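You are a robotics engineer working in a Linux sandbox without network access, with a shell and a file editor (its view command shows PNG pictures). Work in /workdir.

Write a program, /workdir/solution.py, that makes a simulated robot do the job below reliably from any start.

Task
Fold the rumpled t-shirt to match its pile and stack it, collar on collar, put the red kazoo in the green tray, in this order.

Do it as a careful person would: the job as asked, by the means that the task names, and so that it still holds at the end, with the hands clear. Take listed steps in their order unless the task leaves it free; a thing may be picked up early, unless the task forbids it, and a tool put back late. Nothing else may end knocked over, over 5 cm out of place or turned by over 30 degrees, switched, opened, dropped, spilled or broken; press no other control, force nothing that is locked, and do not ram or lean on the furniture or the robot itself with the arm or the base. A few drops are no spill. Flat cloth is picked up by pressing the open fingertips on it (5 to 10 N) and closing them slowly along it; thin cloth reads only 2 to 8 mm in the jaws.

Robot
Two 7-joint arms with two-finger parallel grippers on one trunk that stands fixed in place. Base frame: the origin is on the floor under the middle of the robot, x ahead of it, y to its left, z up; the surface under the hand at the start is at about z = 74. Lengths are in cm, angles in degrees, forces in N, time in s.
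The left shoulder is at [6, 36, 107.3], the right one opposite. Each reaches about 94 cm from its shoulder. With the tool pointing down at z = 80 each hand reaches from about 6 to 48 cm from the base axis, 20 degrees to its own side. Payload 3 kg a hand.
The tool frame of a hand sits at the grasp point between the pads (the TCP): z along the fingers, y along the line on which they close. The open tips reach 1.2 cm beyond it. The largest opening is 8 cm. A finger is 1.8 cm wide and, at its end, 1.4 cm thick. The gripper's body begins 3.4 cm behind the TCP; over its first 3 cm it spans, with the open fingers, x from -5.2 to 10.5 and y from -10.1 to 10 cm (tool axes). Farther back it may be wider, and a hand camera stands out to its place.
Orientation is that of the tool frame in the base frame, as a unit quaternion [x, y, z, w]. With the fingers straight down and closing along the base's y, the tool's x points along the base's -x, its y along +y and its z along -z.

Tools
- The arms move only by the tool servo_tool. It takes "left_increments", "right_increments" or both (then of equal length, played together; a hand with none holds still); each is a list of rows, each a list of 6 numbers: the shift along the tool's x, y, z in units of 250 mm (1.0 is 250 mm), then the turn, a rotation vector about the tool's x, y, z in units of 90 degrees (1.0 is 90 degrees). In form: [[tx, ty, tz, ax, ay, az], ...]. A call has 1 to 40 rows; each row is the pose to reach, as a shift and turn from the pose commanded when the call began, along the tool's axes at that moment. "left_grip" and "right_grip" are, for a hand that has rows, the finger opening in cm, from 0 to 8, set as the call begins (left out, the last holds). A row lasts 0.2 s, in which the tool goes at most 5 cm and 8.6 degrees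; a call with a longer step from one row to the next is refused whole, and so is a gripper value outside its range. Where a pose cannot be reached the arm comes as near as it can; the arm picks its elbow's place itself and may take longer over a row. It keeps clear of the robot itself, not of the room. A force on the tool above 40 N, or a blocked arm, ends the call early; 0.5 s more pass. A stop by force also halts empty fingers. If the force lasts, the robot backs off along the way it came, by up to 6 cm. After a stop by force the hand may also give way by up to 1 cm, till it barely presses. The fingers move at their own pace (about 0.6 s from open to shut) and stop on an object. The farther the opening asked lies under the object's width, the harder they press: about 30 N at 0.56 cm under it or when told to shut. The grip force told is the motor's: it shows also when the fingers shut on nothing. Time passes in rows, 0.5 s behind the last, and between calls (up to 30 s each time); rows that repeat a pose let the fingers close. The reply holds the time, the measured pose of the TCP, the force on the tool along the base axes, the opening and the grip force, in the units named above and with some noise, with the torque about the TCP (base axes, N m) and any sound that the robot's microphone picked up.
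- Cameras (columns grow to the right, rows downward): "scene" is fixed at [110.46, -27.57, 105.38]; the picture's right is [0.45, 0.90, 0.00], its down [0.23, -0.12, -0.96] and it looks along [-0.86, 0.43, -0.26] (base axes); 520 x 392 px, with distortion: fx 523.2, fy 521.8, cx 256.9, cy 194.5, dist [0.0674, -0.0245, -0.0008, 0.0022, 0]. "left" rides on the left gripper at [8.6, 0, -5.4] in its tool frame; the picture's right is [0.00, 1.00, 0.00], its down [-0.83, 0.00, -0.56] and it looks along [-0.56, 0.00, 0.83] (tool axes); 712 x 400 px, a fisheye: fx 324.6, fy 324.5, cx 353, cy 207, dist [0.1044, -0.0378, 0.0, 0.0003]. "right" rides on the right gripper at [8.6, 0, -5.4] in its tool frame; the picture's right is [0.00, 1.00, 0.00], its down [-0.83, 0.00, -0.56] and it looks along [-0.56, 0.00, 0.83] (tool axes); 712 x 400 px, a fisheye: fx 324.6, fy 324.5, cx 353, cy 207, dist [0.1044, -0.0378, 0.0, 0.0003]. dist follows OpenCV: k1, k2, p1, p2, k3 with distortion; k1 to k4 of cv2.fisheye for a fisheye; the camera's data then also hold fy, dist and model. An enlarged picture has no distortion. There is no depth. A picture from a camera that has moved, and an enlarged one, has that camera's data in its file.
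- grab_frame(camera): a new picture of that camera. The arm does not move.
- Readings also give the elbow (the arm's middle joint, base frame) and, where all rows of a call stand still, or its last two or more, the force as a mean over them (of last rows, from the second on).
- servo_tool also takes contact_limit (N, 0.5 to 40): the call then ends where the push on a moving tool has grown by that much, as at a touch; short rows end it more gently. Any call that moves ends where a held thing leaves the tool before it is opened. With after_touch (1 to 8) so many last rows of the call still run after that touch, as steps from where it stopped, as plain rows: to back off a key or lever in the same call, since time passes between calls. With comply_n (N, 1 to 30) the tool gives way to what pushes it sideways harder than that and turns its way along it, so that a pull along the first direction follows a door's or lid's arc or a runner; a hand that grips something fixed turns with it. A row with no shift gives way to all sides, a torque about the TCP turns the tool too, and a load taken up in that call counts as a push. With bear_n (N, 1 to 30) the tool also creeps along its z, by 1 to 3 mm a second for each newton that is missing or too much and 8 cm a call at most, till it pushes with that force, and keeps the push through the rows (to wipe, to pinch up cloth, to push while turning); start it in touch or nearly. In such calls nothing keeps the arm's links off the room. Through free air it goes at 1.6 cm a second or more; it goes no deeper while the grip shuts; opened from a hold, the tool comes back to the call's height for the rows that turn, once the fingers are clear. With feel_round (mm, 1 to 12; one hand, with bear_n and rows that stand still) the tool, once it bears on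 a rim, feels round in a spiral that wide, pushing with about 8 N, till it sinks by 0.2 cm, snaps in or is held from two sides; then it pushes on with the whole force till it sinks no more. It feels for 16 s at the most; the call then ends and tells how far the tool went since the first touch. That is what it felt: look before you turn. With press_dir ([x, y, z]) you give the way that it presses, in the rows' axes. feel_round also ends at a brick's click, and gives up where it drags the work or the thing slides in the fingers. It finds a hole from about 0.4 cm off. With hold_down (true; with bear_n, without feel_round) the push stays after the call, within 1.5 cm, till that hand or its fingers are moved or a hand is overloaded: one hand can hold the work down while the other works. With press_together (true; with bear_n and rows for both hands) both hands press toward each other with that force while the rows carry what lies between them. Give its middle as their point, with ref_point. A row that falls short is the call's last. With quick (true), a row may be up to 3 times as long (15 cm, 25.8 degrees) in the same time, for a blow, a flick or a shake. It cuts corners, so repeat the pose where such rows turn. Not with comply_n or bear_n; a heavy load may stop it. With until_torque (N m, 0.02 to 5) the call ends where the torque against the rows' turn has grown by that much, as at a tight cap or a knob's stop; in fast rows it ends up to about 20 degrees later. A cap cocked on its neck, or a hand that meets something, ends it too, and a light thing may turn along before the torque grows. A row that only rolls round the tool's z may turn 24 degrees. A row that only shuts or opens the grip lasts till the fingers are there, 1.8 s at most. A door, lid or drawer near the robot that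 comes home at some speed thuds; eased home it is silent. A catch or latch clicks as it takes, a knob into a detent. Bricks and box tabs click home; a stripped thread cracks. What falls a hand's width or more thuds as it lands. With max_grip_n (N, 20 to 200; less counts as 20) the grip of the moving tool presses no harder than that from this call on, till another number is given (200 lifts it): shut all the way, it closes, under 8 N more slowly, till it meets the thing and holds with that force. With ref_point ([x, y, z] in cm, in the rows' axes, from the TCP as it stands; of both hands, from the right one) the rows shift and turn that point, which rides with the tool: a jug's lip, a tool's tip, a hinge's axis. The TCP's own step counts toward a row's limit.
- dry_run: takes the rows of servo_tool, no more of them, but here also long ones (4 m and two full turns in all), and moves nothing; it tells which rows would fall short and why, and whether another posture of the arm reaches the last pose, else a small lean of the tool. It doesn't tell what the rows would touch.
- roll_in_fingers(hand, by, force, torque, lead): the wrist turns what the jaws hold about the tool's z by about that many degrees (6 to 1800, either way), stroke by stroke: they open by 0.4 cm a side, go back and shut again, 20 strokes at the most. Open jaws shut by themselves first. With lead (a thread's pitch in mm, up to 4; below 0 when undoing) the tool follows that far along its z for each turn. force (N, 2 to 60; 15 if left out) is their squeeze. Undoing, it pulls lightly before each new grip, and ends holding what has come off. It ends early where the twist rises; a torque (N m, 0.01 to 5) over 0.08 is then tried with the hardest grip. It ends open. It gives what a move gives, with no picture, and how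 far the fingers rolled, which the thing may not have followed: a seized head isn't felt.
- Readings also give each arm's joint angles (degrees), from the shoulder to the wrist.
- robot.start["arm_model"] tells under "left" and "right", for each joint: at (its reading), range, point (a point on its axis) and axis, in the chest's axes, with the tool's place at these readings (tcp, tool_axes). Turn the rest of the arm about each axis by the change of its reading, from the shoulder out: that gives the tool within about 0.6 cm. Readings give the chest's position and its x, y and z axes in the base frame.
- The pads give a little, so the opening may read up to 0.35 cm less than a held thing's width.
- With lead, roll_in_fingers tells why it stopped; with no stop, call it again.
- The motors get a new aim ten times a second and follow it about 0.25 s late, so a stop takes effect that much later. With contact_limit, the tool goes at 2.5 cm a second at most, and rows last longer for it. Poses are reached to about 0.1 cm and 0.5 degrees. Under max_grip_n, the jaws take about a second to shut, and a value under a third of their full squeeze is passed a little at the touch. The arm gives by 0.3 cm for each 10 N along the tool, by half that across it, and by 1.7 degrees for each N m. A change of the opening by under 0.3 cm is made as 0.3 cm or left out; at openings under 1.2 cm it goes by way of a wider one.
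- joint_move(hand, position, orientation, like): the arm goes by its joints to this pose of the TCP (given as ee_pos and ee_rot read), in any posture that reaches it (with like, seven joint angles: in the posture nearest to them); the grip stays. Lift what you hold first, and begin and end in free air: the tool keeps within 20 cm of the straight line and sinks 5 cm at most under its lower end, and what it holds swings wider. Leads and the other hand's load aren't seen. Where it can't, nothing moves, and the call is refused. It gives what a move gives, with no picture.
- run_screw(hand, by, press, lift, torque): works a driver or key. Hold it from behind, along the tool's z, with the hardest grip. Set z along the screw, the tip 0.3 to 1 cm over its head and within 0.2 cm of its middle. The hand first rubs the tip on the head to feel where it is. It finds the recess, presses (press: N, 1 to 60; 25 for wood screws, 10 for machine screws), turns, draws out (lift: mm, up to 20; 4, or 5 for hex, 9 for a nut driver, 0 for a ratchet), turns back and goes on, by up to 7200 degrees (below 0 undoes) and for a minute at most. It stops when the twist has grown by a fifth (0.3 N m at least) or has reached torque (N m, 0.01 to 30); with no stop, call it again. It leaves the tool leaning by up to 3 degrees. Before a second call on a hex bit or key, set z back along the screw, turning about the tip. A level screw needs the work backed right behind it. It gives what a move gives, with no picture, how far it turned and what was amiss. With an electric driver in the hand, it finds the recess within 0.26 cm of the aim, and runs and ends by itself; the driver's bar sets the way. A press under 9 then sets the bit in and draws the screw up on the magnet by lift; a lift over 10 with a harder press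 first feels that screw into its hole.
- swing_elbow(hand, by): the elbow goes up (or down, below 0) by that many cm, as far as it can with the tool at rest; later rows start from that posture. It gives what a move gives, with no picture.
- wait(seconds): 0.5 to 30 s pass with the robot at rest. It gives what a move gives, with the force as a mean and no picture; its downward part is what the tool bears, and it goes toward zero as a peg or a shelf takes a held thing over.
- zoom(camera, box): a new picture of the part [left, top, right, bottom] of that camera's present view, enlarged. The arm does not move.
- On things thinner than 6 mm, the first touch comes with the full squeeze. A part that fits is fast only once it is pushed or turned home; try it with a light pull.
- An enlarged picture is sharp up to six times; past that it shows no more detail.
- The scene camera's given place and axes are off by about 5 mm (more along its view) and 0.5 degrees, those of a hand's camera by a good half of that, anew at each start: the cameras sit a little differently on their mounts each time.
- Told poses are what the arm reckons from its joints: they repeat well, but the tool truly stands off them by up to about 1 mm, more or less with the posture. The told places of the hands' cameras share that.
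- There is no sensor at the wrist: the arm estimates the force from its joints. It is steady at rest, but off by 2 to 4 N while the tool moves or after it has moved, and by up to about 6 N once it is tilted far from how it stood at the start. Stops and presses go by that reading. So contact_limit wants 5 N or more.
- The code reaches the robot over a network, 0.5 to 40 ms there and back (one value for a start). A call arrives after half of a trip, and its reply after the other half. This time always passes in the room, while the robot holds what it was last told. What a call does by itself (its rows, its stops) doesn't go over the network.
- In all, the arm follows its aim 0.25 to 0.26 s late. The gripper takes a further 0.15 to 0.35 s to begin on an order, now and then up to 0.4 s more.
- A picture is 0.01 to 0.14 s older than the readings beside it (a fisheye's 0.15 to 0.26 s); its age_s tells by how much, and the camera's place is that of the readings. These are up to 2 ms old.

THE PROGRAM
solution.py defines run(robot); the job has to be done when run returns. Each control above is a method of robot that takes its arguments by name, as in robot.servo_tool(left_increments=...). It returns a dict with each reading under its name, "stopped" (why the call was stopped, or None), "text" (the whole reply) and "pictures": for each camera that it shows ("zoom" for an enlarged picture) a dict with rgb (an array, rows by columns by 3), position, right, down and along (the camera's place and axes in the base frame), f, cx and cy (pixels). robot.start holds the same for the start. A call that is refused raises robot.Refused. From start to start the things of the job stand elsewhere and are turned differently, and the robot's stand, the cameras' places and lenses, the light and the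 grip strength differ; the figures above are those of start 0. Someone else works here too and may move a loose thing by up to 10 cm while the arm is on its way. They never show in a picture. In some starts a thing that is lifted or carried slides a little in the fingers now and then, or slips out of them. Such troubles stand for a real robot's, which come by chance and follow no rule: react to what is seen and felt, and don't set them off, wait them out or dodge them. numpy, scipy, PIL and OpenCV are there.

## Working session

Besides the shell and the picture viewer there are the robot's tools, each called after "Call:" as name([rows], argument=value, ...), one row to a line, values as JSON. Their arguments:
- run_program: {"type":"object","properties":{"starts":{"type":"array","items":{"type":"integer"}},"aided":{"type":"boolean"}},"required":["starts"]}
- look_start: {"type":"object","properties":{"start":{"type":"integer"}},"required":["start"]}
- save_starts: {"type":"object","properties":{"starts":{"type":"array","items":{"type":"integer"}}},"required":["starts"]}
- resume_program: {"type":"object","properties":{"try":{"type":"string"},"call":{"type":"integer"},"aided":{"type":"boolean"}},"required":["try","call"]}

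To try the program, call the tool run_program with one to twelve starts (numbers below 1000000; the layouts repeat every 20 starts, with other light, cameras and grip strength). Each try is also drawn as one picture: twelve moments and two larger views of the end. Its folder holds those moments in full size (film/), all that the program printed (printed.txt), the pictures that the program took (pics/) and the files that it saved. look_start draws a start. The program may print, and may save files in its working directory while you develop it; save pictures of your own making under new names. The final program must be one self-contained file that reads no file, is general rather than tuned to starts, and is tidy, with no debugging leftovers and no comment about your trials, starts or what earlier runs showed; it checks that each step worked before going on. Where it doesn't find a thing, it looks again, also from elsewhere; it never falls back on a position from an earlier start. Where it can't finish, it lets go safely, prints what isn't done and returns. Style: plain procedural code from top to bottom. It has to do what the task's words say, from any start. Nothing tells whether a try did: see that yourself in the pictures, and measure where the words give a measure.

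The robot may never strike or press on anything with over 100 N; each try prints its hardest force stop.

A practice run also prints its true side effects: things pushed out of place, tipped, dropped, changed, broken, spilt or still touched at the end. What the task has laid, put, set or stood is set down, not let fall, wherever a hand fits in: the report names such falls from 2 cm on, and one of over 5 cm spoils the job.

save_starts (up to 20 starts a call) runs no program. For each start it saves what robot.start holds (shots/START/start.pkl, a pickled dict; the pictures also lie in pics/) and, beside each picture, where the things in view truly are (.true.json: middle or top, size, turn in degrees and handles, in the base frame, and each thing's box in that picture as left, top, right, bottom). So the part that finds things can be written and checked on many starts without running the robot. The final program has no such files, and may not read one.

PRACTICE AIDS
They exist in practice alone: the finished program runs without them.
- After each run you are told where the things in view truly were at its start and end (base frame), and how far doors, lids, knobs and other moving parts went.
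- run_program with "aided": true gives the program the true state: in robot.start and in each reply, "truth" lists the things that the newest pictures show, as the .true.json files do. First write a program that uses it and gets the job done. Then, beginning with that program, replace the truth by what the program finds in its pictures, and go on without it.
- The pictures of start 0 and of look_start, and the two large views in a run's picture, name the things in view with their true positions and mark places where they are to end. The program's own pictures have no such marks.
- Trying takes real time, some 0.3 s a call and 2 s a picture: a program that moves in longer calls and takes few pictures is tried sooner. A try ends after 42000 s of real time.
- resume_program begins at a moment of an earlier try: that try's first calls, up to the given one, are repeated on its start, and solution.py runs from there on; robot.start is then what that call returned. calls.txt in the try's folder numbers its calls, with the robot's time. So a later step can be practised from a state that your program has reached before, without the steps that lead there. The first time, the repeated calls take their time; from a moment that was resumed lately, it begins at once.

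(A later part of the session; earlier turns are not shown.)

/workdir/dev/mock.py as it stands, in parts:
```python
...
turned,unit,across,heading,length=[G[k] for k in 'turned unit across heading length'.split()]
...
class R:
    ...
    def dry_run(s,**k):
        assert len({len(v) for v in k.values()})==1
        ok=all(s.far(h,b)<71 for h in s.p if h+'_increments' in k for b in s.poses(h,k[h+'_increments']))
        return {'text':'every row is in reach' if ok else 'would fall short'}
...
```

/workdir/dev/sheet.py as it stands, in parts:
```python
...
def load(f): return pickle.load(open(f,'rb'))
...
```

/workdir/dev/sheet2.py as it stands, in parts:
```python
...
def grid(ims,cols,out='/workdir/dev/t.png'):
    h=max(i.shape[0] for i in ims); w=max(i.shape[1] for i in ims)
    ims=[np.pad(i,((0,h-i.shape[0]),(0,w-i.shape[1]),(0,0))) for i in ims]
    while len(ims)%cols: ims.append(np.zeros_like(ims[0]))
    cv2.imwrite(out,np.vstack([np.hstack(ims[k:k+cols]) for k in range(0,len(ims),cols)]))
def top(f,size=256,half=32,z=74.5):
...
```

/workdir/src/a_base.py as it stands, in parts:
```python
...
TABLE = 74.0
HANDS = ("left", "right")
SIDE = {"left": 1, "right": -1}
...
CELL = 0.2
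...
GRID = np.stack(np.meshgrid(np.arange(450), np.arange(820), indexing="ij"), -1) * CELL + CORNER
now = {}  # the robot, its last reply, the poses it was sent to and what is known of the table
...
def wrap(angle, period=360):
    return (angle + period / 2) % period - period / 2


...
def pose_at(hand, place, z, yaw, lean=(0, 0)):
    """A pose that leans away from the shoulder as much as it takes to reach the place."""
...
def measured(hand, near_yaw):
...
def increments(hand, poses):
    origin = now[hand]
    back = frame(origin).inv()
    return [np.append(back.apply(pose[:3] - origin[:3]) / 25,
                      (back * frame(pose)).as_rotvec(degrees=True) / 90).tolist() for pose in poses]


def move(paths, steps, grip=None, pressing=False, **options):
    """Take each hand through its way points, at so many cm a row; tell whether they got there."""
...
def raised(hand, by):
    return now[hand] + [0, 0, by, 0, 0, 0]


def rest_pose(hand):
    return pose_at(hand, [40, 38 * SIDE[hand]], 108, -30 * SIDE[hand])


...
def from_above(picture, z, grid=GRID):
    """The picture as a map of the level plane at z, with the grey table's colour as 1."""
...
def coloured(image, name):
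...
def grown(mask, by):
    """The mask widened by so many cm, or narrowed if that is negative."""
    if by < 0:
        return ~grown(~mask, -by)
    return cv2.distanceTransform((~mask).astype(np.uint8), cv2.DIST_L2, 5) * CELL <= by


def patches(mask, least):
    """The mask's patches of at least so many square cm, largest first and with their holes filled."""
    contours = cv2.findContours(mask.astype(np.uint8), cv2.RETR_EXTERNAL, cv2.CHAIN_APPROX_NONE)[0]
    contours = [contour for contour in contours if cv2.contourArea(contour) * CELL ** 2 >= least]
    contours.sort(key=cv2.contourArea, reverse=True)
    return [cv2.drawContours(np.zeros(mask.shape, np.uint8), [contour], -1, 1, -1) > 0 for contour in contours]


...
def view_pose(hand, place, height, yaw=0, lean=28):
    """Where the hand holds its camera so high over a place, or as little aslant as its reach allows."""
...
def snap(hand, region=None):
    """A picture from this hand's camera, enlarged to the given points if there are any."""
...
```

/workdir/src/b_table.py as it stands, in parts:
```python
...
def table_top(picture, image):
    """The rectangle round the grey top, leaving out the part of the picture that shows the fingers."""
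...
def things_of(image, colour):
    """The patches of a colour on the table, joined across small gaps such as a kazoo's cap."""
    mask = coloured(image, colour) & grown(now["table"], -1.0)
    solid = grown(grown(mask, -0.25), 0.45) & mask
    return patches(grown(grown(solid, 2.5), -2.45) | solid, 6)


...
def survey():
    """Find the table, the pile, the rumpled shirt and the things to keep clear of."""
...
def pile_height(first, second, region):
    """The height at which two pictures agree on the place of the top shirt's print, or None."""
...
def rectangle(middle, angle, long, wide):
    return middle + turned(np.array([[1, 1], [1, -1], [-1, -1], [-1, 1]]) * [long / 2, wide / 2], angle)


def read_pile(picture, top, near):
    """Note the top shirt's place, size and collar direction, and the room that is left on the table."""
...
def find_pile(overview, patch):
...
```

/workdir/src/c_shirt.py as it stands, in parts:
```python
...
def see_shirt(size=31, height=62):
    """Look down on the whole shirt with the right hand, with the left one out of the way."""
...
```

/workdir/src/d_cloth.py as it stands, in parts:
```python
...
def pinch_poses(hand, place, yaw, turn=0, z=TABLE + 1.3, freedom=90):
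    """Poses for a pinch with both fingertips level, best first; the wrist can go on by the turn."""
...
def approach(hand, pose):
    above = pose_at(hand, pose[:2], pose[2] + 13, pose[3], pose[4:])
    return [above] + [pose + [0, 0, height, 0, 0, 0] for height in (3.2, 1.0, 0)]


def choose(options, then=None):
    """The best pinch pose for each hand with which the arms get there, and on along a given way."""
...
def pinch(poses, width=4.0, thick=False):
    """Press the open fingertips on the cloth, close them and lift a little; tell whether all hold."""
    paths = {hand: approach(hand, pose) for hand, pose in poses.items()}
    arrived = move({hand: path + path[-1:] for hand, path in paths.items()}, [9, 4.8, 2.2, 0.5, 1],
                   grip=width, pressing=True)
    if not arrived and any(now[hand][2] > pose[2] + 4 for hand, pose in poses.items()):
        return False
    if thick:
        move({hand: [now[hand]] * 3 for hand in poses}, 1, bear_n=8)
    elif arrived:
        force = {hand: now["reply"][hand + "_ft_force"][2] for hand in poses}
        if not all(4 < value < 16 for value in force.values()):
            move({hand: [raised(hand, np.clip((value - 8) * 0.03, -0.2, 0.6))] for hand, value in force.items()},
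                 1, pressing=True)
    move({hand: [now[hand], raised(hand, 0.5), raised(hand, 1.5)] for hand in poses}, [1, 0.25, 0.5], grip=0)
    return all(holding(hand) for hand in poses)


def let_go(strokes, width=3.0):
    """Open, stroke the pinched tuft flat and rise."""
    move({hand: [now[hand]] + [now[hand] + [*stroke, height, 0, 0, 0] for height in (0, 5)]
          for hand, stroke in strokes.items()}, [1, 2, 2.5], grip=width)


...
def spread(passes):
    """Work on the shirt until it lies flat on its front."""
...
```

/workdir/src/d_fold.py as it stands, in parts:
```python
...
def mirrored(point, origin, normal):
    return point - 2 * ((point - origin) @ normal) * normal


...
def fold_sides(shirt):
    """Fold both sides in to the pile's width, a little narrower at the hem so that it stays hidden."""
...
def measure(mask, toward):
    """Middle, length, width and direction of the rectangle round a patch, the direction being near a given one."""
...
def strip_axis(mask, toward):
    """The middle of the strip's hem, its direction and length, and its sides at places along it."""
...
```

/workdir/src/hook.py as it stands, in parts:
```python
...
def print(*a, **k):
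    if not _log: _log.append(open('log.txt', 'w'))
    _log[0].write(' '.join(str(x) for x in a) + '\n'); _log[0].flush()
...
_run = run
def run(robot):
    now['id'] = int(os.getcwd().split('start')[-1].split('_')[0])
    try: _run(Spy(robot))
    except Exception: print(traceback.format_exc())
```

```bash
cd /tmp; python3 -c "import mujoco; print(mujoco.__version__)"; python3 -m pip list 2>/dev/null | head -40; cd /workdir; for s in 0 1 3 5 6 7 10; do grep -E "carry_to_pile" runs/008_start$s/log.txt | cut -c1-130 | sed "s/^/$s /" | head -4; ls runs/008_start$s/film | tr '\n' ' '; echo; done
```

```text
3.10.0
0 [83] t183.6 n10 real20 cpu0.0 pinch<carry_to_pile<stack r[54.5, -9.8, 76.6] e[-0.1, -0.2, -0.2] F[-0.1, -1.8, 0.3] g4.99/0.0  
0 [84] t184.7 n3 real22 cpu0.0 pinch<carry_to_pile<stack r[54.5, -9.8, 76.0] e[-0.1, -0.1, -0.8] F[-0.4, 0.0, 3.0] g4.99/0.1  
0 [85] t191.0 n5 real98 cpu0.0 pinch<carry_to_pile<stack r[54.5, -9.8, 77.5] e[-0.0, -0.0, 0.0] F[-0.2, -0.7, 0.0] g0.37/10.6  
0 [86] t199.8 n40 real127 cpu0.0 carry_to_pile<stack r[41.8, -48.1, 82.0] e[0.0, -0.1, -0.0] F[-1.1, -3.0, -0.1] g0.37/9.3  
00_0s.png 01_25s.png 02_38s.png 03_56s.png 04_78s.png 05_90s.png 06_110s.png 07_124s.png 08_151s.png 09_181s.png 10_202s.png 11_230s.png 
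00_0s.png 01_15s.png 02_32s.png 03_51s.png 04_65s.png 05_80s.png 06_92s.png 07_105s.png 08_124s.png 09_148s.png 10_165s.png 11_175s.png 
3 [73] t179.1 n16 real24 cpu0.0 pinch<carry_to_pile<stack r[50.6, -0.8, 76.9] e[-0.0, 0.1, 0.1] F[0.5, -0.2, 0.0] g4.99/0.1  
3 [74] t180.2 n3 real26 cpu0.0 pinch<carry_to_pile<stack r[50.5, -0.7, 75.9] e[-0.1, 0.1, -0.9] F[0.0, -0.7, -0.4] g4.99/0.1  
3 [75] t186.5 n5 real148 cpu0.0 pinch<carry_to_pile<stack r[50.6, -0.8, 77.4] e[0.0, -0.1, 0.0] F[-0.2, -0.6, -1.1] g0.39/15.8  
3 [76] t195.0 n40 real116 cpu0.0 carry_to_pile<stack r[68.6, -35.3, 104.0] e[-0.2, -0.0, 0.1] F[-0.3, 1.2, -2.3] g0.39/15.8  
00_0s.png 01_18s.png 02_37s.png 03_55s.png 04_78s.png 05_91s.png 06_112s.png 07_125s.png 08_152s.png 09_179s.png 10_206s.png 11_230s.png 
5 [59] t129.5 n10 real32 cpu0.0 pinch<carry_to_pile<stack r[53.1, -11.9, 76.8] e[0.0, -0.0, 0.0] F[0.1, -0.4, -0.4] g5.0/0.0  
5 [60] t130.7 n3 real39 cpu0.0 pinch<carry_to_pile<stack r[53.0, -11.9, 75.9] e[-0.0, -0.0, -0.9] F[0.4, -1.2, -0.4] g4.98/0.1  
5 [61] t133.4 n5 real84 cpu0.0 pinch<carry_to_pile<stack r[53.0, -11.9, 77.3] e[0.0, 0.0, -0.1] F[0.3, 0.1, -1.6] g0.42/43.4  
5 [62] t142.4 n40 real278 cpu0.0 carry_to_pile<stack r[40.2, -57.8, 82.4] e[-0.1, 0.1, 0.2] F[1.2, 0.3, -1.7] g0.4/44.6  
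00_0s.png 01_17s.png 02_32s.png 03_44s.png 04_58s.png 05_71s.png 06_89s.png 07_109s.png 08_124s.png 09_142s.png 10_159s.png 11_174s.png 
6 [66] t145.7 n10 real35 cpu0.0 pinch<carry_to_pile<stack r[54.4, 2.1, 76.6] e[-0.0, 0.1, -0.2] F[1.4, 0.0, 0.1] g4.96/0.1  
6 [67] t146.8 n3 real34 cpu0.0 pinch<carry_to_pile<stack r[54.4, 2.2, 76.2] e[0.0, 0.1, -0.6] F[0.1, -0.1, 5.3] g4.96/0.1  
6 [68] t149.0 n5 real65 cpu0.0 pinch<carry_to_pile<stack r[54.4, 2.1, 77.3] e[0.0, -0.1, -0.4] F[0.4, -0.7, -1.0] g0.36/36.0  
6 [69] t156.9 n37 real171 cpu0.0 carry_to_pile<stack r[45.6, -41.4, 82.0] e[0.0, 0.0, -0.3] F[1.3, -0.9, 0.1] g0.32/35.8  
00_0s.png 01_18s.png 02_38s.png 03_50s.png 04_63s.png 05_76s.png 06_94s.png 07_111s.png 08_128s.png 09_146s.png 10_175s.png 11_188s.png 
7 [68] t147.3 n10 real30 cpu0.0 pinch<carry_to_pile<stack r[52.1, -13.3, 76.8] e[-0.0, -0.2, -0.0] F[-1.2, -0.8, -1.3] g5.0/0.1  
7 [69] t148.4 n3 real29 cpu0.0 pinch<carry_to_pile<stack r[52.1, -13.3, 75.8] e[-0.0, -0.2, -1.0] F[-1.1, -0.5, 0.8] g5.0/0.0  
7 [70] t150.7 n5 real61 cpu0.0 pinch<carry_to_pile<stack r[52.1, -13.2, 77.2] e[0.0, 0.0, -0.1] F[-1.0, -0.5, -1.9] g0.38/22.7  
7 [71] t158.2 n35 real158 cpu0.0 carry_to_pile<stack r[38.3, -54.2, 82.0] e[0.1, 0.0, 0.0] F[0.1, 0.8, 0.9] g0.35/22.5  
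00_0s.png 01_15s.png 02_34s.png 03_50s.png 04_68s.png 05_79s.png 06_99s.png 07_110s.png 08_135s.png 09_151s.png 10_179s.png 11_188s.png 
10 [68] t152.4 n10 real31 cpu0.0 pinch<carry_to_pile<stack r[52.2, -15.0, 76.8] e[0.2, -0.2, -0.0] F[0.4, -0.1, 1.0] g4.97/0.1  
10 [69] t153.5 n3 real32 cpu0.0 pinch<carry_to_pile<stack r[52.2, -15.0, 76.3] e[0.2, -0.2, -0.5] F[0.4, -1.5, 1.6] g4.97/0.5  
10 [70] t156.4 n5 real87 cpu0.0 pinch<carry_to_pile<stack r[52.2, -15.0, 77.7] e[0.0, -0.0, -0.0] F[0.4, -0.7, -1.8] g0.24/32.0  
10 [71] t164.3 n36 real181 cpu0.0 carry_to_pile<stack r[44.1, -52.6, 81.6] e[0.1, -0.0, -0.0] F[1.4, -0.3, -0.9] g0.24/32.1  
00_0s.png 01_14s.png 02_33s.png 03_46s.png 04_58s.png 05_72s.png 06_92s.png 07_107s.png 08_125s.png 09_143s.png 10_175s.png 11_195s.png 
```

```bash
cd /workdir; grep -n "" runs/008_start10/calls.txt | sed -n 54,60p | cut -c1-160; cat > src/x1.py <<'EOF'


def dev_state(folder):
    import glob, pickle
    p0, p1 = (pickle.load(open(glob.glob(f'/workdir/runs/{folder}/p00{k}*')[0], 'rb'))[0] for k in (2, 4))
    image = from_above(p0, TABLE); now['table'] = table_top(p0, image)
    shirts = sorted(patches(coloured(image, "orange") & now["table"], 150), key=squareness)
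    now["things"] = grown(np.any(sum([things_of(image, colour) for colour in ("green", "red", "blue")], []), 0), 0.3)
    read_pile(p1, pile_height(p0, p1, grown(shirts[-1], 3)), GRID[shirts[-1]].mean(0))
    now["robot"].start = pickle.load(open(f'/workdir/shots/{int(folder.split("start")[1]) % 20}/start.pkl', 'rb'))


def close_pair(places, z=TABLE + 1.3):
    """Poses for two pinches a hand's width apart, with the cameras facing away from each other."""
    line = heading(places["left"] - places["right"])
    line = 90 + wrap(line - 90)
    for lean in (8, 16):
        yield {"left": np.array([*places["left"], z + 0.004 * lean, line - 180, *(-lean * unit(line))]),
               "right": np.array([*places["right"], z + 0.004 * lean, line, *(lean * unit(line))])}


def arch(poses, goals, low):
    paths = {}
    for hand, pose in poses.items():
        shift = goals[hand] - pose[:2]
        peak = 0.4 * length(shift)
        paths[hand] = [pose_at(hand, pose[:2] + part * shift, max(pose[2] + rise * peak, low + lift), pose[3], pose[4:])
                       for part, rise, lift in ((0.2, 0.55, 0.5), (0.5, 1, 1.2), (0.8, 0.55, 0.8), (1, 0, 0))]
    return paths


def fold_shoulders(toward, over=3.0):
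    _, mask = see_shirt(27, 58)
    hem, angle, long, sides = strip_axis(mask, toward)
    up = unit(angle)
    v, u = turned(GRID[mask] - hem, -angle).T
    spots = []
    for k, edge in zip((-1, 1), sides[-1]):
        u0 = edge - 2.0 * k
        spots.append(hem + turned([v[abs(u - u0) < 0.5].max() - 1.9, u0], angle))
    crease = hem + (long - now["pile"]["long"]) * up
    print("  strip", hem.round(1), round(angle, 1), round(long, 1), np.round(spots, 1).tolist())
    for order in (spots, spots[::-1]):
        places = dict(zip(HANDS, order))
        goals = {hand: mirrored(place, crease, up) + over * up for hand, place in places.items()}
        for poses in close_pair(places):
            paths = arch(poses, goals, TABLE + 3.4)
            text = now["robot"].dry_run(**{hand + "_increments": increments(hand, approach(hand, poses[hand])[::3] + paths[hand]) for hand in HANDS})["text"]
            print("  dry", {h: p.round().tolist() for h, p in poses.items()}, text[:300])
            if "short" not in text:
                if not pinch(poses, 5) or not move(paths, 3):
                    return None
                let_go({hand: -2.5 * up for hand in HANDS}, 3.5)
                now["shirt"] = crease - 11 * up
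                return angle + 180


def corner_drag(toward, wheel=18.0, low=2.4, high=3.2, lean=0, peek=True):
    pile = now["pile"]
    picture, _ = see_shirt(19, 44)
    mask = patches(coloured(from_above(picture, TABLE + 1), "orange") & (length(GRID - now["shirt"]) < 20) & ~now["board"], 100)[0]
    middle, long, wide, angle = measure(mask, toward)
    print("  packet", middle.round(1), round(long, 1), round(wide, 1), round(angle, 1), "fill %.2f" % (mask.sum() * CELL ** 2 / long / wide))
    local = np.array([-long / 2 + 1.7, -wide / 2 + 1.7])
    place, end = middle + turned(local, angle), pile["middle"] + turned(local, pile["angle"])
    first, last = angle + heading(local), pile["angle"] + heading(local)
    a, b = place - wheel * unit(first), end - wheel * unit(last)
    t = np.linspace(0, 1, 25)[:, None]
    k = length(b - a) / 2.8
    c = [a, a + k * unit(first), b - k * unit(last), b]
    rear = (1 - t) ** 3 * c[0] + 3 * t * (1 - t) ** 2 * c[1] + 3 * t * t * (1 - t) * c[2] + t ** 3 * c[3]
    tangent = (1 - t) ** 2 * (c[1] - c[0]) + 2 * t * (1 - t) * (c[2] - c[1]) + t * t * (c[3] - c[2])
    angles = np.unwrap(heading(tangent.T), period=360)
    spots = rear + wheel * unit(angles).T
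    turn = angles - angles[0]
    poses = choose({"right": pinch_poses("right", place, first + 90, turn[-1], freedom=0)})
    out = abs(turned(spots - pile["middle"], -pile["angle"])) - [pile["long"] / 2, pile["wide"] / 2]
    out = np.where(out.max(1) > 0, length(np.maximum(out, 0)), out.max(1))
    out = np.minimum.accumulate(out)
    heights = np.interp(out, [-6, -2, 2.5, 9], [pile["top"] + low, pile["top"] + high, pile["top"] + high, TABLE + low])
    way = [pose_at("right", s, z, poses["right"][3] + d, -lean * unit(h)) for s, z, d, h in zip(spots, heights, turn, angles)]
    print("  way", np.round(way[::3], 1).tolist())
    if not pinch(poses, 5):
        return False
    stops = [int(np.argmax(out < 8)), int(np.argmax(out < -4)), 25] if peek else [25]
    begin = 1
    for stop in stops:
        paths = {"right": way[begin:stop]}
        if peek:
            eye = pose_at("left", [40, 8], 112, -50)
            paths["left"] = [now["left"] + (eye - now["left"]) * (n + 1) / (stop - begin) for n in range(stop - begin)]
        move(paths, 3.5)
        begin = stop
        if peek:
            snap("left")
    let_go({"right": 1.5 * unit(last)}, 3.5)
    return True


def see_pile():
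    pile = now["pile"]
    move({"right": [raised("right", 8)] + [view_pose("right", pile["middle"], 42)] * 3}, 9, grip=8)
    return snap("right", rectangle(pile["middle"], 0, 44, 44))


def run(robot):
    now.update(robot=robot, reply=robot.start)
    now.update({hand: measured(hand, -30 * (hand == "left")) for hand in HANDS})
    dev_state("008_start10")
    now["shirt"] = np.array([51.0, -10])
    toward = fold_shoulders(-78)
    corner_drag(toward)
    see_pile()
EOF
cat > src/mkx.sh <<'EOF'
#!/bin/bash
cd /workdir/src; cat a_base.py b_table.py c_shirt.py d_cloth.py d_fold.py e_kazoo.py $@ hook.py > ../solution.py
EOF
chmod +x src/mkx.sh; src/mkx.sh x1.py
# mock check: full flow with the new last steps
python3 - <<'EOF'
s=open('/workdir/src/x1.py').read()
s=s[:s.index('def run(')]+'''def run(robot):
    now.update(robot=robot, reply=robot.start)
    now.update({hand: measured(hand, 0) for hand in HANDS})
    find_pile(*survey())
    toward = fold_shoulders(fold_sides(spread(4)))
    corner_drag(toward)
    see_pile()
    dev_state("008_start10"); print(now['pile'])
'''
open('/workdir/src/x0.py','w').write(s)
EOF
src/mkx.sh x0.py; python3 dev/mock.py 0 | grep -v CLOSE | tail -22; src/mkx.sh x1.py
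```

```text
54:54 128.1 s servo_tool
55:55 130.2 s servo_tool
56:56 132.7 s servo_tool
57:57 132.7 s zoom
58:58 132.9 s dry_run
59:59 136.0 s servo_tool
60:60 139.5 s servo_tool
  flat? [99.   0.6 99.   0.2] overlap 0.36 front False score 38 missing 492 out 0
  flat? [ 4.   1.2 99.   2.8] overlap 0.68 front False score 80 missing 178 out 0
  flat? [0.2 0.2 0.3 0.2] overlap 0.99 front True score 194 missing 0 out 0
  flat? [0.1 0.1 0.2 0.1] overlap 0.99 front False score 174 missing 0 out 0
  side 1 places {'left': array([35.67969482,  6.15547754]), 'right': array([ 34.30680902, -23.3201822 ])} goals {'left': array([43.05558389,  7.82412152]), 'right': array([ 56.981985 , -18.1903876])} crease [[39.7, 8.8], [48.5, -30.2]]
  first crease [8.8 9.9] wanted [ 8.9 10. ] moved [-0. -0.]
  side -1 places {'left': array([61.90473488, 12.79745947]), 'right': array([ 77.1096381, -12.4009655])} goals {'left': array([54.5583479 , 10.70023111]), 'right': array([ 54.94801601, -18.7276105 ])} crease [[57.0, 13.2], [68.0, -25.2]]
  strip [48.4 10.9] -75.7 40.8 [[50.3, -28.7], [65.7, -24.7]]
  dry {'left': [50.0, -29.0, 75.0, 15.0, 8.0, 2.0], 'right': [66.0, -25.0, 75.0, 195.0, -8.0, -2.0]} every row is in reach
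  packet [50.2  4. ] 22.1 19.3 104.3 fill 0.99
  way [[60.2, -3.1, 76.4, 54.6, 0.0, -0.0], [63.4, -11.1, 76.4, 42.4, 0.0, -0.0], [66.1, -19.5, 76.4, 32.9, 0.0, -0.0], [67.7, -28.3, 76.4, 24.1, 0.0, -0.0], [67.8, -37.3, 79.8, 14.8, 0.0, -0.0], [65.6, -45.7, 82.1, 3.4, 0.0, -0.0], [60.2, -52.7, 82.
{'middle': array([ 51.81776428, -49.64234543]), 'angle': np.float64(19.7468318939209), 'long': 22.178409576416016, 'wide': 18.876983642578125, 'top': np.float64(78.31478148770186), 'label': array([ 51.24220183, -49.60733945])}
LAID [-14.   3.] [22. 30.] front True [65. -5.]
LAID [-13.   2.] [-23.  30.] front True [ 52. -11.]
LAID [-13.   1.] [-22.  30.] front False [54. -9.]
FOLD [35.  -8.6] [50.  -5.2]
FOLD [69.5  0.2] [54.8 -4. ]
FOLD [ 58.  -26.7] [48.3 11.3]
FOLD [60.2 -3.1] [ 41.1 -55.5]
T 122.9 pics 15
```

Call:
resume_program(try="008_start10", call=56, aided=true)

```text
start 10: the program ran to its end; ended at 138 s after 10 calls; force stops 0; side effects: none; picture: runs/009_start10/film.png
truly, at the start (base frame, cm): orange t-shirt middle [60.2, -11.3, 76.7], its own corners (two of the hem, then the upper outer ends) [[60.6, -10.3, 74.1], [56.2, -14.2, 74.1], [53.1, -16.8, 74.2], [67.2, -5.3, 74.1]], the middle of its top edge [49.5, -12.4, 74.3], 24% lying open; red kazoo middle [54.1, 23.5, 75.3], turned -86.0 degrees; green tray top [41.0, 20.8, 74.5], turned -83.0 degrees; green tray middle [41.0, 20.8, 75.2], turned -83.0 degrees; blue kazoo middle [63.7, 22.7, 75.3], turned -93.0 degrees; folded orange t-shirt middle [51.9, -49.5, 77.9], turned -70.0 degrees; folded orange t-shirt middle [52.7, -49.8, 75.8], turned -72.0 degrees; shirt board middle [52.7, -49.6, 74.4], turned -71.0 degrees
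truly, at the end (base frame, cm): orange t-shirt middle [51.3, -11.8, 74.9], its own corners (two of the hem, then the upper outer ends) [[43.3, 9.1, 74.6], [52.5, 7.6, 75.8], [52.8, -20.1, 77.0], [52.6, -22.4, 76.2]], the middle of its top edge [55.5, -30.7, 74.2], 52% lying open; red kazoo middle [54.1, 23.5, 75.3], turned -86.0 degrees; green tray top [41.0, 20.8, 74.5], turned -83.0 degrees; green tray middle [41.0, 20.8, 75.2], turned -83.0 degrees; blue kazoo middle [63.7, 22.7, 75.3], turned -93.0 degrees
```

```bash
cd /workdir; d=$(ls -td runs/* | head -1); echo $d; cut -c1-330 $d/log.txt; ls $d
```

```text
runs/009_start10
[1] t134.7 n4 real3 cpu0.7 see_shirt<fold_shoulders l[40.0, 38.0, 108.0] e[0.0, -0.0, 0.0] F[1.5, -0.1, -0.1] g8.01/0.1 r[57.0, -9.9, 123.8] e[0.0, 0.1, 0.0] F[-0.2, -0.9, -0.2] g7.98/0.2  
[2] PIC see_shirt<fold_shoulders cpu 0.0 {'centre': [51.3, -11.8, 74.9], 'corners': [[55.6, 10.0, 74.4], [37.9, 9.0, 74.2], [47.6, -31.4, 74.7], [63.3, -27.9, 75.3]], 'top_z': 77.8, 'own_corners': [[43.3, 9.1, 74.6], [52.5, 7.6, 75.8], [52.8, -20.1, 77.0], [52.6, -22.4, 76.2]], 'lies_open': 0.52, 'neck': [55.5, -30.7, 74.2]}
  strip [46.7 10.2] -78.2 42.1 [[47.6, -29.8], [62.1, -26.9]]
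  dry {'left': [48.0, -30.0, 75.0, 11.0, 8.0, 2.0], 'right': [62.0, -27.0, 75.0, 191.0, -8.0, -2.0]} left hand would fall short: row 1 (row 1: the arm would meet the other arm; short by 6.1 cm and 3.0 degrees; another posture of the arm reaches the last pose)
right hand would fall short: row 1, 2, 3, 4, 5, 6 (row 1: the arm would meet the other arm; short by 6.1 cm and 26.0 degrees; another posture
  dry {'left': [48.0, -30.0, 75.0, 11.0, 16.0, 3.0], 'right': [62.0, -27.0, 75.0, 191.0, -16.0, -3.0]} left hand would fall short: row 1 (row 1: the arm would meet the other arm; short by 6.1 cm and 4.0 degrees; another posture of the arm reaches the last pose)
right hand would fall short: row 1, 2, 3, 4, 5, 6 (row 1: the arm would meet the other arm; short by 8.3 cm and 35.0 degrees; another posture
  dry {'left': [62.0, -27.0, 75.0, -169.0, -8.0, -2.0], 'right': [48.0, -30.0, 75.0, 11.0, 8.0, 2.0]} left hand would fall short: row 2, 3 (row 2: the arm is stretched; short by 6.8 cm and 19.0 degrees; another posture of the arm reaches the last pose)
right hand would fall short: row 3, 4, 5, 6 (row 3: the arm would meet the other arm; short by 9.2 cm and 0.0 degrees; another posture of the arm rea
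  dry {'left': [62.0, -27.0, 75.0, -169.0, -16.0, -3.0], 'right': [48.0, -30.0, 75.0, 11.0, 16.0, 3.0]} left hand would fall short: row 1, 2, 3 (row 1: the arm would meet the other arm; short by 2.2 cm and 4.0 degrees; another posture of the arm reaches the last pose)
[7] t136.4 n5 real3 cpu0.0 see_shirt<corner_drag l[40.0, 38.0, 108.0] e[0.0, -0.0, 0.0] F[0.9, 0.6, -0.1] g8.01/0.1 r[56.9, -11.1, 109.8] e[-0.1, 0.0, -0.0] F[-0.6, 0.1, -0.2] g7.98/0.0  
[8] PIC see_shirt<corner_drag cpu 0.0 {'centre': [51.3, -11.8, 74.9], 'corners': [[55.6, 10.0, 74.4], [37.9, 9.0, 74.2], [47.6, -31.4, 74.7], [63.3, -27.9, 75.3]], 'top_z': 77.8, 'own_corners': [[43.3, 9.1, 74.6], [52.5, 7.6, 75.8], [52.8, -20.1, 77.0], [52.6, -22.4, 76.2]], 'lies_open': 0.52, 'neck': [55.5, -30.7, 74.2]}
[9] t138.3 n6 real3 cpu0.1 see_shirt<corner_drag l[40.0, 38.0, 108.0] e[0.0, -0.0, 0.0] F[-0.4, 0.3, 0.0] g8.01/0.1 r[53.4, -11.0, 128.1] e[0.0, 0.0, 0.0] F[-0.4, -0.8, -0.5] g7.98/0.0  
[10] PIC see_shirt<corner_drag cpu 0.0 {'centre': [51.3, -11.8, 74.9], 'corners': [[55.6, 10.0, 74.4], [37.9, 9.0, 74.2], [47.6, -31.4, 74.7], [63.3, -27.9, 75.3]], 'top_z': 77.8, 'own_corners': [[43.3, 9.1, 74.6], [52.5, 7.6, 75.8], [52.8, -20.1, 77.0], [52.6, -22.4, 76.2]], 'lies_open': 0.52, 'neck': [55.5, -30.7, 74.2]}
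Traceback (most recent call last):
  File "solution.py", line 1299, in run
    try: _run(Spy(robot))
         ~~~~^^^^^^^^^^^^
  File "solution.py", line 1258, in run
    corner_drag(toward)
    ~~~~~~~~~~~^^^^^^^^
  File "solution.py", line 1208, in corner_drag
    middle, long, wide, angle = measure(mask, toward)
                                ~~~~~~~^^^^^^^^^^^^^^
  File "solution.py", line 942, in measure
    angle = toward + wrap(angle - toward, 90)
                          ~~~~~~^~~~~~~~
TypeError: unsupported operand type(s) for -: 'float' and 'NoneType'

calls.txt
film
film.png
log.txt
p002_see_shirt.pkl
p008_see_shirt.pkl
p010_see_shirt.pkl
pics
printed.txt
solution.py
```

```bash
cd /workdir; python3 - <<'EOF'
s=open('/workdir/src/x1.py').read()
s=s[:s.index('def run(')]
open('/workdir/src/x1.py','w').write(s)
open('/workdir/src/xr.py','w').write('''
def run(robot):
    now.update(robot=robot, reply=robot.start)
    now.update({hand: measured(hand, -30 * (hand == "left")) for hand in HANDS})
    move({hand: [rest_pose(hand)] * 2 for hand in HANDS}, 9)
    import re
    for c in ([52, -28], [52, -10], [52, 8]):
        for line in (-15, 0, 15, 30, 45, 135, 150, 165, 180, 195):
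            out = []
            for lean, skew in ((10, 0), (30, 0), (10, 25), (25, 25), (10, 45)):
                def pair(d, z):
                    res = {}
                    for hand in HANDS:
                        k = SIDE[hand]
                        toward = line + np.sign(90 - line) * skew
                        res[hand] = np.array([*(c + k * d / 2 * unit(line)), z, toward - 180 * (k > 0), *(-k * lean * unit(toward) - k * skew * 0.4 * np.array([0, 1]))])
                    return res
                wide = pair(15, 92)
                for hand in HANDS: wide[hand][1] += 14 * SIDE[hand]
                rows = [wide, pair(15, 85), pair(15, 75.5)]
                text = robot.dry_run(**{h + "_increments": increments(h, [r[h] for r in rows]) for h in HANDS})["text"]
                out.append("ok" if "short" not in text else ",".join(a[0] + b + ("M" if "meet" in c_ else "S" if "stretch" in c_ else "J") + d for a, b, c_, d in re.findall(r"(left|right) hand would fall short: row (\\d)[^(]*\\(row \\d: ([^;]*); short by (\\d+)", text)))
            print(c, line, out)
''')
EOF
src/mkx.sh x1.py xr.py
```

```text
(no output)
```

Call:
resume_program(try="008_start10", call=56)

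```text
start 10: the program ran to its end; ended at 138 s after 151 calls; force stops 0; side effects: none; picture: runs/010_start10/film.png
truly, at the start (base frame, cm): orange t-shirt middle [60.2, -11.3, 76.7], its own corners (two of the hem, then the upper outer ends) [[60.6, -10.3, 74.1], [56.2, -14.2, 74.1], [53.1, -16.8, 74.2], [67.2, -5.3, 74.1]], the middle of its top edge [49.5, -12.4, 74.3], 24% lying open; red kazoo middle [54.1, 23.5, 75.3], turned -86.0 degrees; green tray top [41.0, 20.8, 74.5], turned -83.0 degrees; green tray middle [41.0, 20.8, 75.2], turned -83.0 degrees; blue kazoo middle [63.7, 22.7, 75.3], turned -93.0 degrees; folded orange t-shirt middle [51.9, -49.5, 77.9], turned -70.0 degrees; folded orange t-shirt middle [52.7, -49.8, 75.8], turned -72.0 degrees; shirt board middle [52.7, -49.6, 74.4], turned -71.0 degrees
truly, at the end (base frame, cm): orange t-shirt middle [51.3, -11.8, 74.9], its own corners (two of the hem, then the upper outer ends) [[43.3, 9.1, 74.6], [52.5, 7.6, 75.8], [52.8, -20.1, 77.0], [52.6, -22.4, 76.2]], the middle of its top edge [55.5, -30.7, 74.2], 52% lying open; red kazoo middle [54.1, 23.5, 75.3], turned -86.0 degrees; green tray top [41.0, 20.8, 74.5], turned -83.0 degrees; folded orange t-shirt middle [51.9, -49.5, 77.9], turned -70.0 degrees; green tray middle [41.0, 20.8, 75.2], turned -83.0 degrees; shirt board middle [52.7, -49.6, 74.4], turned -71.0 degrees; blue kazoo middle [63.7, 22.7, 75.3], turned -93.0 degrees
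```

```bash
cd /workdir; d=$(ls -td runs/* | head -1); echo $d; cut -c1-330 $d/log.txt
```

```text
runs/010_start10
[1] t134.7 n6 real5 cpu0.0  l[40.0, 37.9, 108.0] e[-0.0, -0.1, 0.0] F[-0.1, -0.2, -1.9] g8.01/0.1 r[39.9, -37.9, 108.1] e[-0.1, 0.1, 0.1] F[0.5, -0.4, 0.5] g7.98/0.0  
[52, -28] -15 ['l2S10', 'l1S4', 'l2S4', 'l2S9', 'l2M2,r2M2']
[52, -28] 0 ['l2S7', 'l1S1', 'l2S1', 'l2S4', 'l3M1']
[52, -28] 15 ['l2S4', 'l2S10', 'ok', 'l3S3', 'ok']
[52, -28] 30 ['l3S3,r3J2', 'l2S3', 'ok', 'ok', 'ok']
[52, -28] 45 ['ok', 'ok', 'ok', 'ok', 'ok']
[52, -28] 135 ['ok', 'ok', 'ok', 'ok', 'ok']
[52, -28] 150 ['ok', 'ok', 'ok', 'ok', 'ok']
[52, -28] 165 ['ok', 'ok', 'ok', 'ok', 'ok']
[52, -28] 180 ['l2M1', 'ok', 'ok', 'ok', 'ok']
[52, -28] 195 ['l2M6', 'ok', 'ok', 'ok', 'ok']
[52, -10] -15 ['ok', 'l2S2', 'ok', 'ok', 'ok']
[52, -10] 0 ['ok', 'ok', 'ok', 'ok', 'ok']
[52, -10] 15 ['ok', 'ok', 'ok', 'ok', 'ok']
[52, -10] 30 ['ok', 'ok', 'ok', 'ok', 'ok']
[52, -10] 45 ['ok', 'ok', 'ok', 'ok', 'ok']
[52, -10] 135 ['ok', 'ok', 'ok', 'ok', 'ok']
[52, -10] 150 ['ok', 'ok', 'ok', 'ok', 'ok']
[52, -10] 165 ['ok', 'ok', 'ok', 'ok', 'ok']
[52, -10] 180 ['ok', 'ok', 'ok', 'ok', 'ok']
[52, -10] 195 ['r2M2', 'ok', 'ok', 'ok', 'ok']
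[52, 8] -15 ['ok', 'ok', 'ok', 'ok', 'ok']
[52, 8] 0 ['ok', 'ok', 'ok', 'ok', 'ok']
[52, 8] 15 ['ok', 'ok', 'ok', 'ok', 'ok']
[52, 8] 30 ['ok', 'ok', 'ok', 'ok', 'ok']
[52, 8] 45 ['ok', 'ok', 'ok', 'ok', 'ok']
[52, 8] 135 ['ok', 'ok', 'ok', 'ok', 'ok']
[52, 8] 150 ['ok', 'ok', 'ok', 'ok', 'ok']
[52, 8] 165 ['r2J0', 'ok', 'ok', 'ok', 'ok']
[52, 8] 180 ['r2J4', 'ok', 'ok', 'r3J3', 'ok']
[52, 8] 195 ['r2J7', 'r3S4', 'r2J1', 'r2J4', 'ok']
```

```bash
cd /workdir; python3 - <<'EOF'
s=open('/workdir/src/x1.py').read()
a=s.index('def close_pair'); b=s.index('def arch')
s=s[:a]+'''def close_pairs(spots, z=TABLE + 1.3):
    """Poses for two pinches a hand's width apart, with the cameras facing away from each other."""
    middle = np.mean(spots, 0)
    ahead = heading(middle - [6, 0])
    line = heading(spots[0] - spots[1])
    easy = 90 - 1.5 * ahead
    orders = sorted([(90 + wrap(line - 90), spots), (90 + wrap(line + 90), spots[::-1])], key=lambda o: abs(o[0] - easy))
    for skew, lean in ((0.3, 20), (0.5, 20), (0.3, 30), (0, 10)):
        for line, order in orders:
            if abs(line - 90) < 110:
                yaw = line + skew * (90 - line)
                yield {hand: np.array([*place, z + 0.004 * lean, yaw - 180 * (hand == "left"), *(-SIDE[hand] * lean * unit(yaw))])
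                       for hand, place in zip(HANDS, order)}


def staged(hand, pose):
    return pose + [0, 13 * SIDE[hand], 20, 0, 0, 0]


'''+s[b:]
a=s.index('    for order in (spots'); b=s.index('def corner_drag')
s=s[:a]+'''    for poses in close_pairs(spots):
        goals = {hand: mirrored(pose[:2], crease, up) + over * up for hand, pose in poses.items()}
        paths = arch(poses, goals, TABLE + 3.4)
        text = now["robot"].dry_run(**{hand + "_increments": increments(hand, [staged(hand, poses[hand])] + approach(hand, poses[hand])[::3] + paths[hand]) for hand in HANDS})["text"]
        print("  dry", {h: p.round().tolist() for h, p in poses.items()}, text[:300])
        if "short" not in text:
            move({hand: [staged(hand, poses[hand])] for hand in HANDS}, 9, grip=5)
            if not pinch(poses, 5) or not move(paths, 3):
                return None
            let_go({hand: -2.5 * up for hand in HANDS}, 3.5)
            move({hand: [raised(hand, 8), staged(hand, now[hand])] for hand in HANDS}, 9)
            now["shirt"] = crease - 11 * up
            return angle + 180


'''+s[b:]
open('/workdir/src/x1.py','w').write(s)
open('/workdir/src/xr.py','w').write('''
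def run(robot):
    now.update(robot=robot, reply=robot.start)
    now.update({hand: measured(hand, -30 * (hand == "left")) for hand in HANDS})
    dev_state("008_start10")
    now["shirt"] = np.array([51.0, -10])
    toward = fold_shoulders(-78)
    corner_drag(toward)
    see_pile()
''')
s=open('/workdir/src/d_cloth.py').read()
s=s.replace('''    move({hand: [now[hand], raised(hand, 0.5), raised(hand, 1.5)] for hand in poses}, [1, 0.25, 0.5], grip=0)
''','''    move({hand: [now[hand], raised(hand, 0.5), raised(hand, 1.5)] for hand in poses}, [1, 0.5, 1], grip=0)
''')
open('/workdir/src/d_cloth.py','w').write(s)
EOF
grep -h "pinch<" runs/008_start*/log.txt | grep " n5 " | awk '{print $2,$3,$6,$(NF-0),$(NF-1)}' | head -0
python3 - <<'EOF'
import re,glob
for f in sorted(glob.glob('/workdir/runs/008_start*/log.txt'))[:5]:
    t0=0; out=[]
    for l in open(f):
        m=re.match(r'\[\d+\] t([\d.]+) n(\d+).*?cpu[\d.]+ (\S*)',l)
        if m:
            t=float(m[1])
            if m[2]=='5' and m[3].startswith('pinch'): out.append((round(t-t0,1),re.findall(r'g([\d.]+/[\d.]+)',l)))
            t0=t
    print(out)
EOF
src/mkx.sh x1.py xr.py
```

```text
[(6.9, ['0.0/23.0']), (6.3, ['0.25/12.7']), (3.3, ['0.4/30.0']), (2.4, ['0.31/29.8']), (6.3, ['0.28/4.7']), (6.3, ['0.43/7.1', '0.43/9.4']), (6.3, ['0.25/29.9', '0.5/4.8']), (6.3, ['0.47/4.7', '0.19/29.6']), (2.1, ['0.37/30.1']), (6.3, ['0.37/10.6'])]
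[(3.5, ['0.4/22.2']), (6.4, ['0.34/3.0']), (6.4, ['0.43/5.6', '0.38/5.8']), (6.4, ['0.25/21.9', '0.35/4.0']), (6.3, ['0.26/21.6', '0.43/4.4']), (3.7, ['0.55/21.9'])]
[(3.0, ['0.49/32.4']), (1.9, ['0.45/32.5']), (2.2, ['0.35/32.2', '0.32/32.2']), (6.3, ['0.28/4.7', '0.38/10.5']), (6.3, ['0.38/9.6', '0.24/32.0']), (6.4, ['0.24/31.9', '0.49/4.8']), (3.5, ['0.45/31.6']), (2.9, ['0.24/32.0'])]
[(3.8, ['0.49/21.1']), (4.3, ['0.4/21.0']), (6.3, ['0.43/6.0', '0.33/20.6'])]
[(6.3, ['0.4/8.7']), (3.1, ['0.43/26.9']), (2.2, ['0.43/26.7']), (6.9, ['0.2/27.0']), (6.3, ['0.36/9.5', '0.3/3.0']), (3.0, ['0.43/26.9', '0.36/26.5'])]
```

Call:
resume_program(try="008_start10", call=56, aided=true)

```text
start 10: the program ran to its end; ended at 173 s after 25 calls; force stops 0; side effects: none; picture: runs/011_start10/film.png
truly, at the start (base frame, cm): orange t-shirt middle [60.2, -11.3, 76.7], its own corners (two of the hem, then the upper outer ends) [[60.6, -10.3, 74.1], [56.2, -14.2, 74.1], [53.1, -16.8, 74.2], [67.2, -5.3, 74.1]], the middle of its top edge [49.5, -12.4, 74.3], 24% lying open; red kazoo middle [54.1, 23.5, 75.3], turned -86.0 degrees; green tray top [41.0, 20.8, 74.5], turned -83.0 degrees; green tray middle [41.0, 20.8, 75.2], turned -83.0 degrees; blue kazoo middle [63.7, 22.7, 75.3], turned -93.0 degrees; folded orange t-shirt middle [51.9, -49.5, 77.9], turned -70.0 degrees; folded orange t-shirt middle [52.7, -49.8, 75.8], turned -72.0 degrees; shirt board middle [52.7, -49.6, 74.4], turned -71.0 degrees
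truly, at the end (base frame, cm): orange t-shirt middle [50.5, -50.7, 77.8], its own corners (two of the hem, then the upper outer ends) [[57.1, -44.4, 75.3], [57.7, -53.4, 76.7], [55.2, -52.4, 78.8], [53.1, -50.1, 78.2]], the middle of its top edge [60.4, -47.1, 75.0], 26% lying open; red kazoo middle [54.1, 23.5, 75.3], turned -86.0 degrees; green tray top [41.0, 20.8, 74.5], turned -83.0 degrees; shirt board middle [52.7, -49.6, 74.4], turned -71.0 degrees; folded orange t-shirt middle [44.7, -58.9, 75.9], turned -84.0 degrees; green tray middle [41.0, 20.8, 75.2], turned -83.0 degrees; folded orange t-shirt middle [35.0, -66.6, 77.1], turned -95.0 degrees
```

```bash
cd /workdir; cat > dev/last.sh <<'EOF'
#!/bin/bash
# show the log and the pictures of the latest run
cd /workdir; d=$(ls -td runs/* | head -1); echo $d; sed -E "s/\{'centre': (\[[^]]*\]), 'corners': (.*), 'top_z': ([0-9.]+), 'own.*/c\1 \2 top \3/; s/ real[0-9]+ cpu[0-9.]+//; s/ e\[[^]]*\]//g" $d/log.txt | cut -c1-${1:-200}
python3 - $d ${2:-0} <<'PY'
import sys,glob
exec(open('dev/sheet2.py').read().split("if __name__")[0])
ims=[]
for f in sorted(glob.glob(sys.argv[1]+'/p*.pkl'))[int(sys.argv[2]):]:
    if any(k in f for k in ('see_','look')): ims.append(top(f,400,19))
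    else:
        pic=pickle.load(open(f,'rb'))[0]; im=np.clip(pic['rgb'][...,::-1]*(150/np.median(pic['rgb'])),0,255).astype(np.uint8); h,w=im.shape[:2]; k=min(h,w)
        ims.append(cv2.resize(im[(h-k)//2:(h+k)//2,(w-k)//2:(w+k)//2],(400,400)))
grid(ims,min(len(ims),4 if len(ims)!=6 else 3))
PY
EOF
chmod +x dev/last.sh; dev/last.sh
```

```text
runs/011_start10
[1] t135.0 n4 see_shirt<fold_shoulders l[40.0, 38.0, 108.0] F[0.5, 0.4, -1.9] g8.01/0.1 r[57.0, -9.9, 123.8] F[0.2, -0.5, 0.8] g7.98/0.2  
[2] PIC see_shirt<fold_shoulders cpu 0.0 c[51.3, -11.8, 74.9] [[55.6, 10.0, 74.4], [37.9, 9.0, 74.2], [47.6, -31.4, 74.7], [63.3, -27.9, 75.3]] top 77.8
  strip [46.7 10.2] -78.2 42.1 [[47.6, -29.8], [62.1, -26.9]]
  dry {'left': [48.0, -30.0, 75.0, -19.0, 19.0, -7.0], 'right': [62.0, -27.0, 75.0, 161.0, -19.0, 7.0]} every row is in reach
[4] t138.0 n9 fold_shoulders l[47.5, -16.9, 95.6] F[-2.4, -0.6, -2.2] g5.0/0.0 r[62.1, -39.8, 95.3] F[-1.0, -0.5, -0.5] g5.0/0.0  
[5] t140.3 n9 pinch<fold_shoulders l[47.5, -30.0, 75.8] F[-0.8, 0.9, 2.5] g5.0/0.2 r[62.1, -26.8, 75.7] F[-1.6, 1.0, 7.7] g5.0/0.0  
[6] t141.1 n1 pinch<fold_shoulders l[47.5, -30.0, 75.8] F[-1.2, 1.5, 3.7] g5.0/0.3 r[62.1, -26.8, 75.7] F[-1.5, 0.8, 7.3] g5.0/0.0  
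[7] t144.2 n3 pinch<fold_shoulders l[47.5, -30.0, 77.0] F[-0.9, -0.1, -2.6] g0.42/31.8 r[61.9, -26.7, 76.8] F[-1.1, -0.7, -1.7] g0.42/32.2  
[8] t148.3 n18 fold_shoulders l[40.2, 5.2, 77.5] F[-0.9, -0.4, 0.5] g0.42/32.1 r[54.6, 8.6, 77.4] F[-0.6, -1.7, -0.1] g0.42/31.9  
[9] t150.3 n5 let_go<fold_shoulders l[39.6, 7.7, 82.5] F[-1.2, 0.0, -2.4] g3.53/0.2 r[54.1, 11.0, 82.4] F[0.2, 0.2, -1.2] g3.5/0.0  
[10] t153.0 n3 fold_shoulders l[39.7, 20.8, 102.5] F[-1.2, -1.1, -1.3] g3.53/0.1 r[54.2, -2.0, 102.4] F[0.5, -0.5, -0.6] g3.5/0.1  
[11] t157.5 n12 see_shirt<corner_drag l[40.0, 38.0, 108.0] F[-0.6, -0.3, -0.8] g8.01/0.0 r[54.4, 1.5, 109.8] F[-0.1, -0.7, -0.6] g7.98/0.1  
[12] PIC see_shirt<corner_drag cpu 0.0 c[47.3, 1.6, 75.5] [[54.5, 13.1, 76.4], [37.3, 9.7, 74.1], [39.1, -9.0, 75.0], [58.3, -5.7, 75.4]] top 79.4
  packet [47.2  1.5] 19.4 20.1 101.3 fill 0.95
  way [[56.9, -4.7, 76.4, 57.6, 0.0, -0.0], [59.7, -12.0, 76.4, 44.9, 0.0, -0.0], [61.1, -19.4, 76.4, 33.5, 0.0, -0.0], [61.5, -26.9, 76.4, 23.2, 0.0, -0.0], [60.8, -34.3, 81.0, 13.8, 0.0, -0.0], [59.
[14] t160.5 n11 pinch<corner_drag r[56.9, -4.6, 76.0] F[-1.9, -1.5, 16.4] g5.0/1.0  
[15] t161.2 n1 pinch<corner_drag r[56.9, -4.5, 76.1] F[-1.6, -1.3, 11.8] g5.0/0.4  
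[16] t163.3 n3 pinch<corner_drag r[56.8, -4.6, 77.1] F[0.7, 0.3, -0.7] g0.73/21.3  
[17] t165.7 n9 corner_drag l[39.9, 8.0, 112.2] F[0.7, 1.1, -1.7] g8.01/0.1 r[61.3, -26.8, 76.5] F[1.2, 0.3, 3.2] g0.73/21.2  
[18] PIC corner_drag cpu 0.0 c[57.6, -17.6, 75.3] [[53.7, -5.0, 74.2], [44.9, -22.0, 75.2], [60.1, -28.7, 74.7], [70.4, -12.6, 74.9]] top 77.7
[19] t167.8 n7 corner_drag l[39.9, 8.0, 112.1] F[0.6, -0.1, -1.3] g8.01/0.1 r[58.1, -43.9, 81.4] F[1.1, -0.4, 0.4] g0.7/20.7  
[20] PIC corner_drag cpu 0.0 c[57.9, -34.4, 76.2] [[58.3, -21.4, 74.2], [44.6, -34.8, 75.1], [56.5, -45.2, 79.7], [71.6, -34.3, 74.8]] top 81.5
[21] t169.9 n8 corner_drag l[39.9, 8.0, 112.1] F[0.4, 1.0, -2.2] g8.01/0.1 r[46.9, -60.1, 80.8] F[2.5, 1.3, 2.9] g0.7/21.0  
[22] PIC corner_drag cpu 0.0 c[50.5, -50.8, 77.6] [[55.9, -38.7, 74.9], [38.3, -46.0, 75.7], [44.9, -60.4, 79.6], [62.5, -56.1, 75.2]] top 80.9
[23] t171.7 n4 let_go<corner_drag r[46.3, -61.5, 85.7] F[0.1, -0.8, -1.2] g3.5/0.0  
[24] t173.4 n6 see_pile r[56.8, -49.6, 107.2] F[-0.9, -0.4, -0.4] g7.98/0.0  
[25] PIC see_pile cpu 0.0 c[50.5, -50.7, 77.8] [[55.9, -38.7, 74.9], [38.4, -45.8, 76.6], [46.7, -62.4, 80.0], [62.5, -56.1, 75.3]] top 81.5
```

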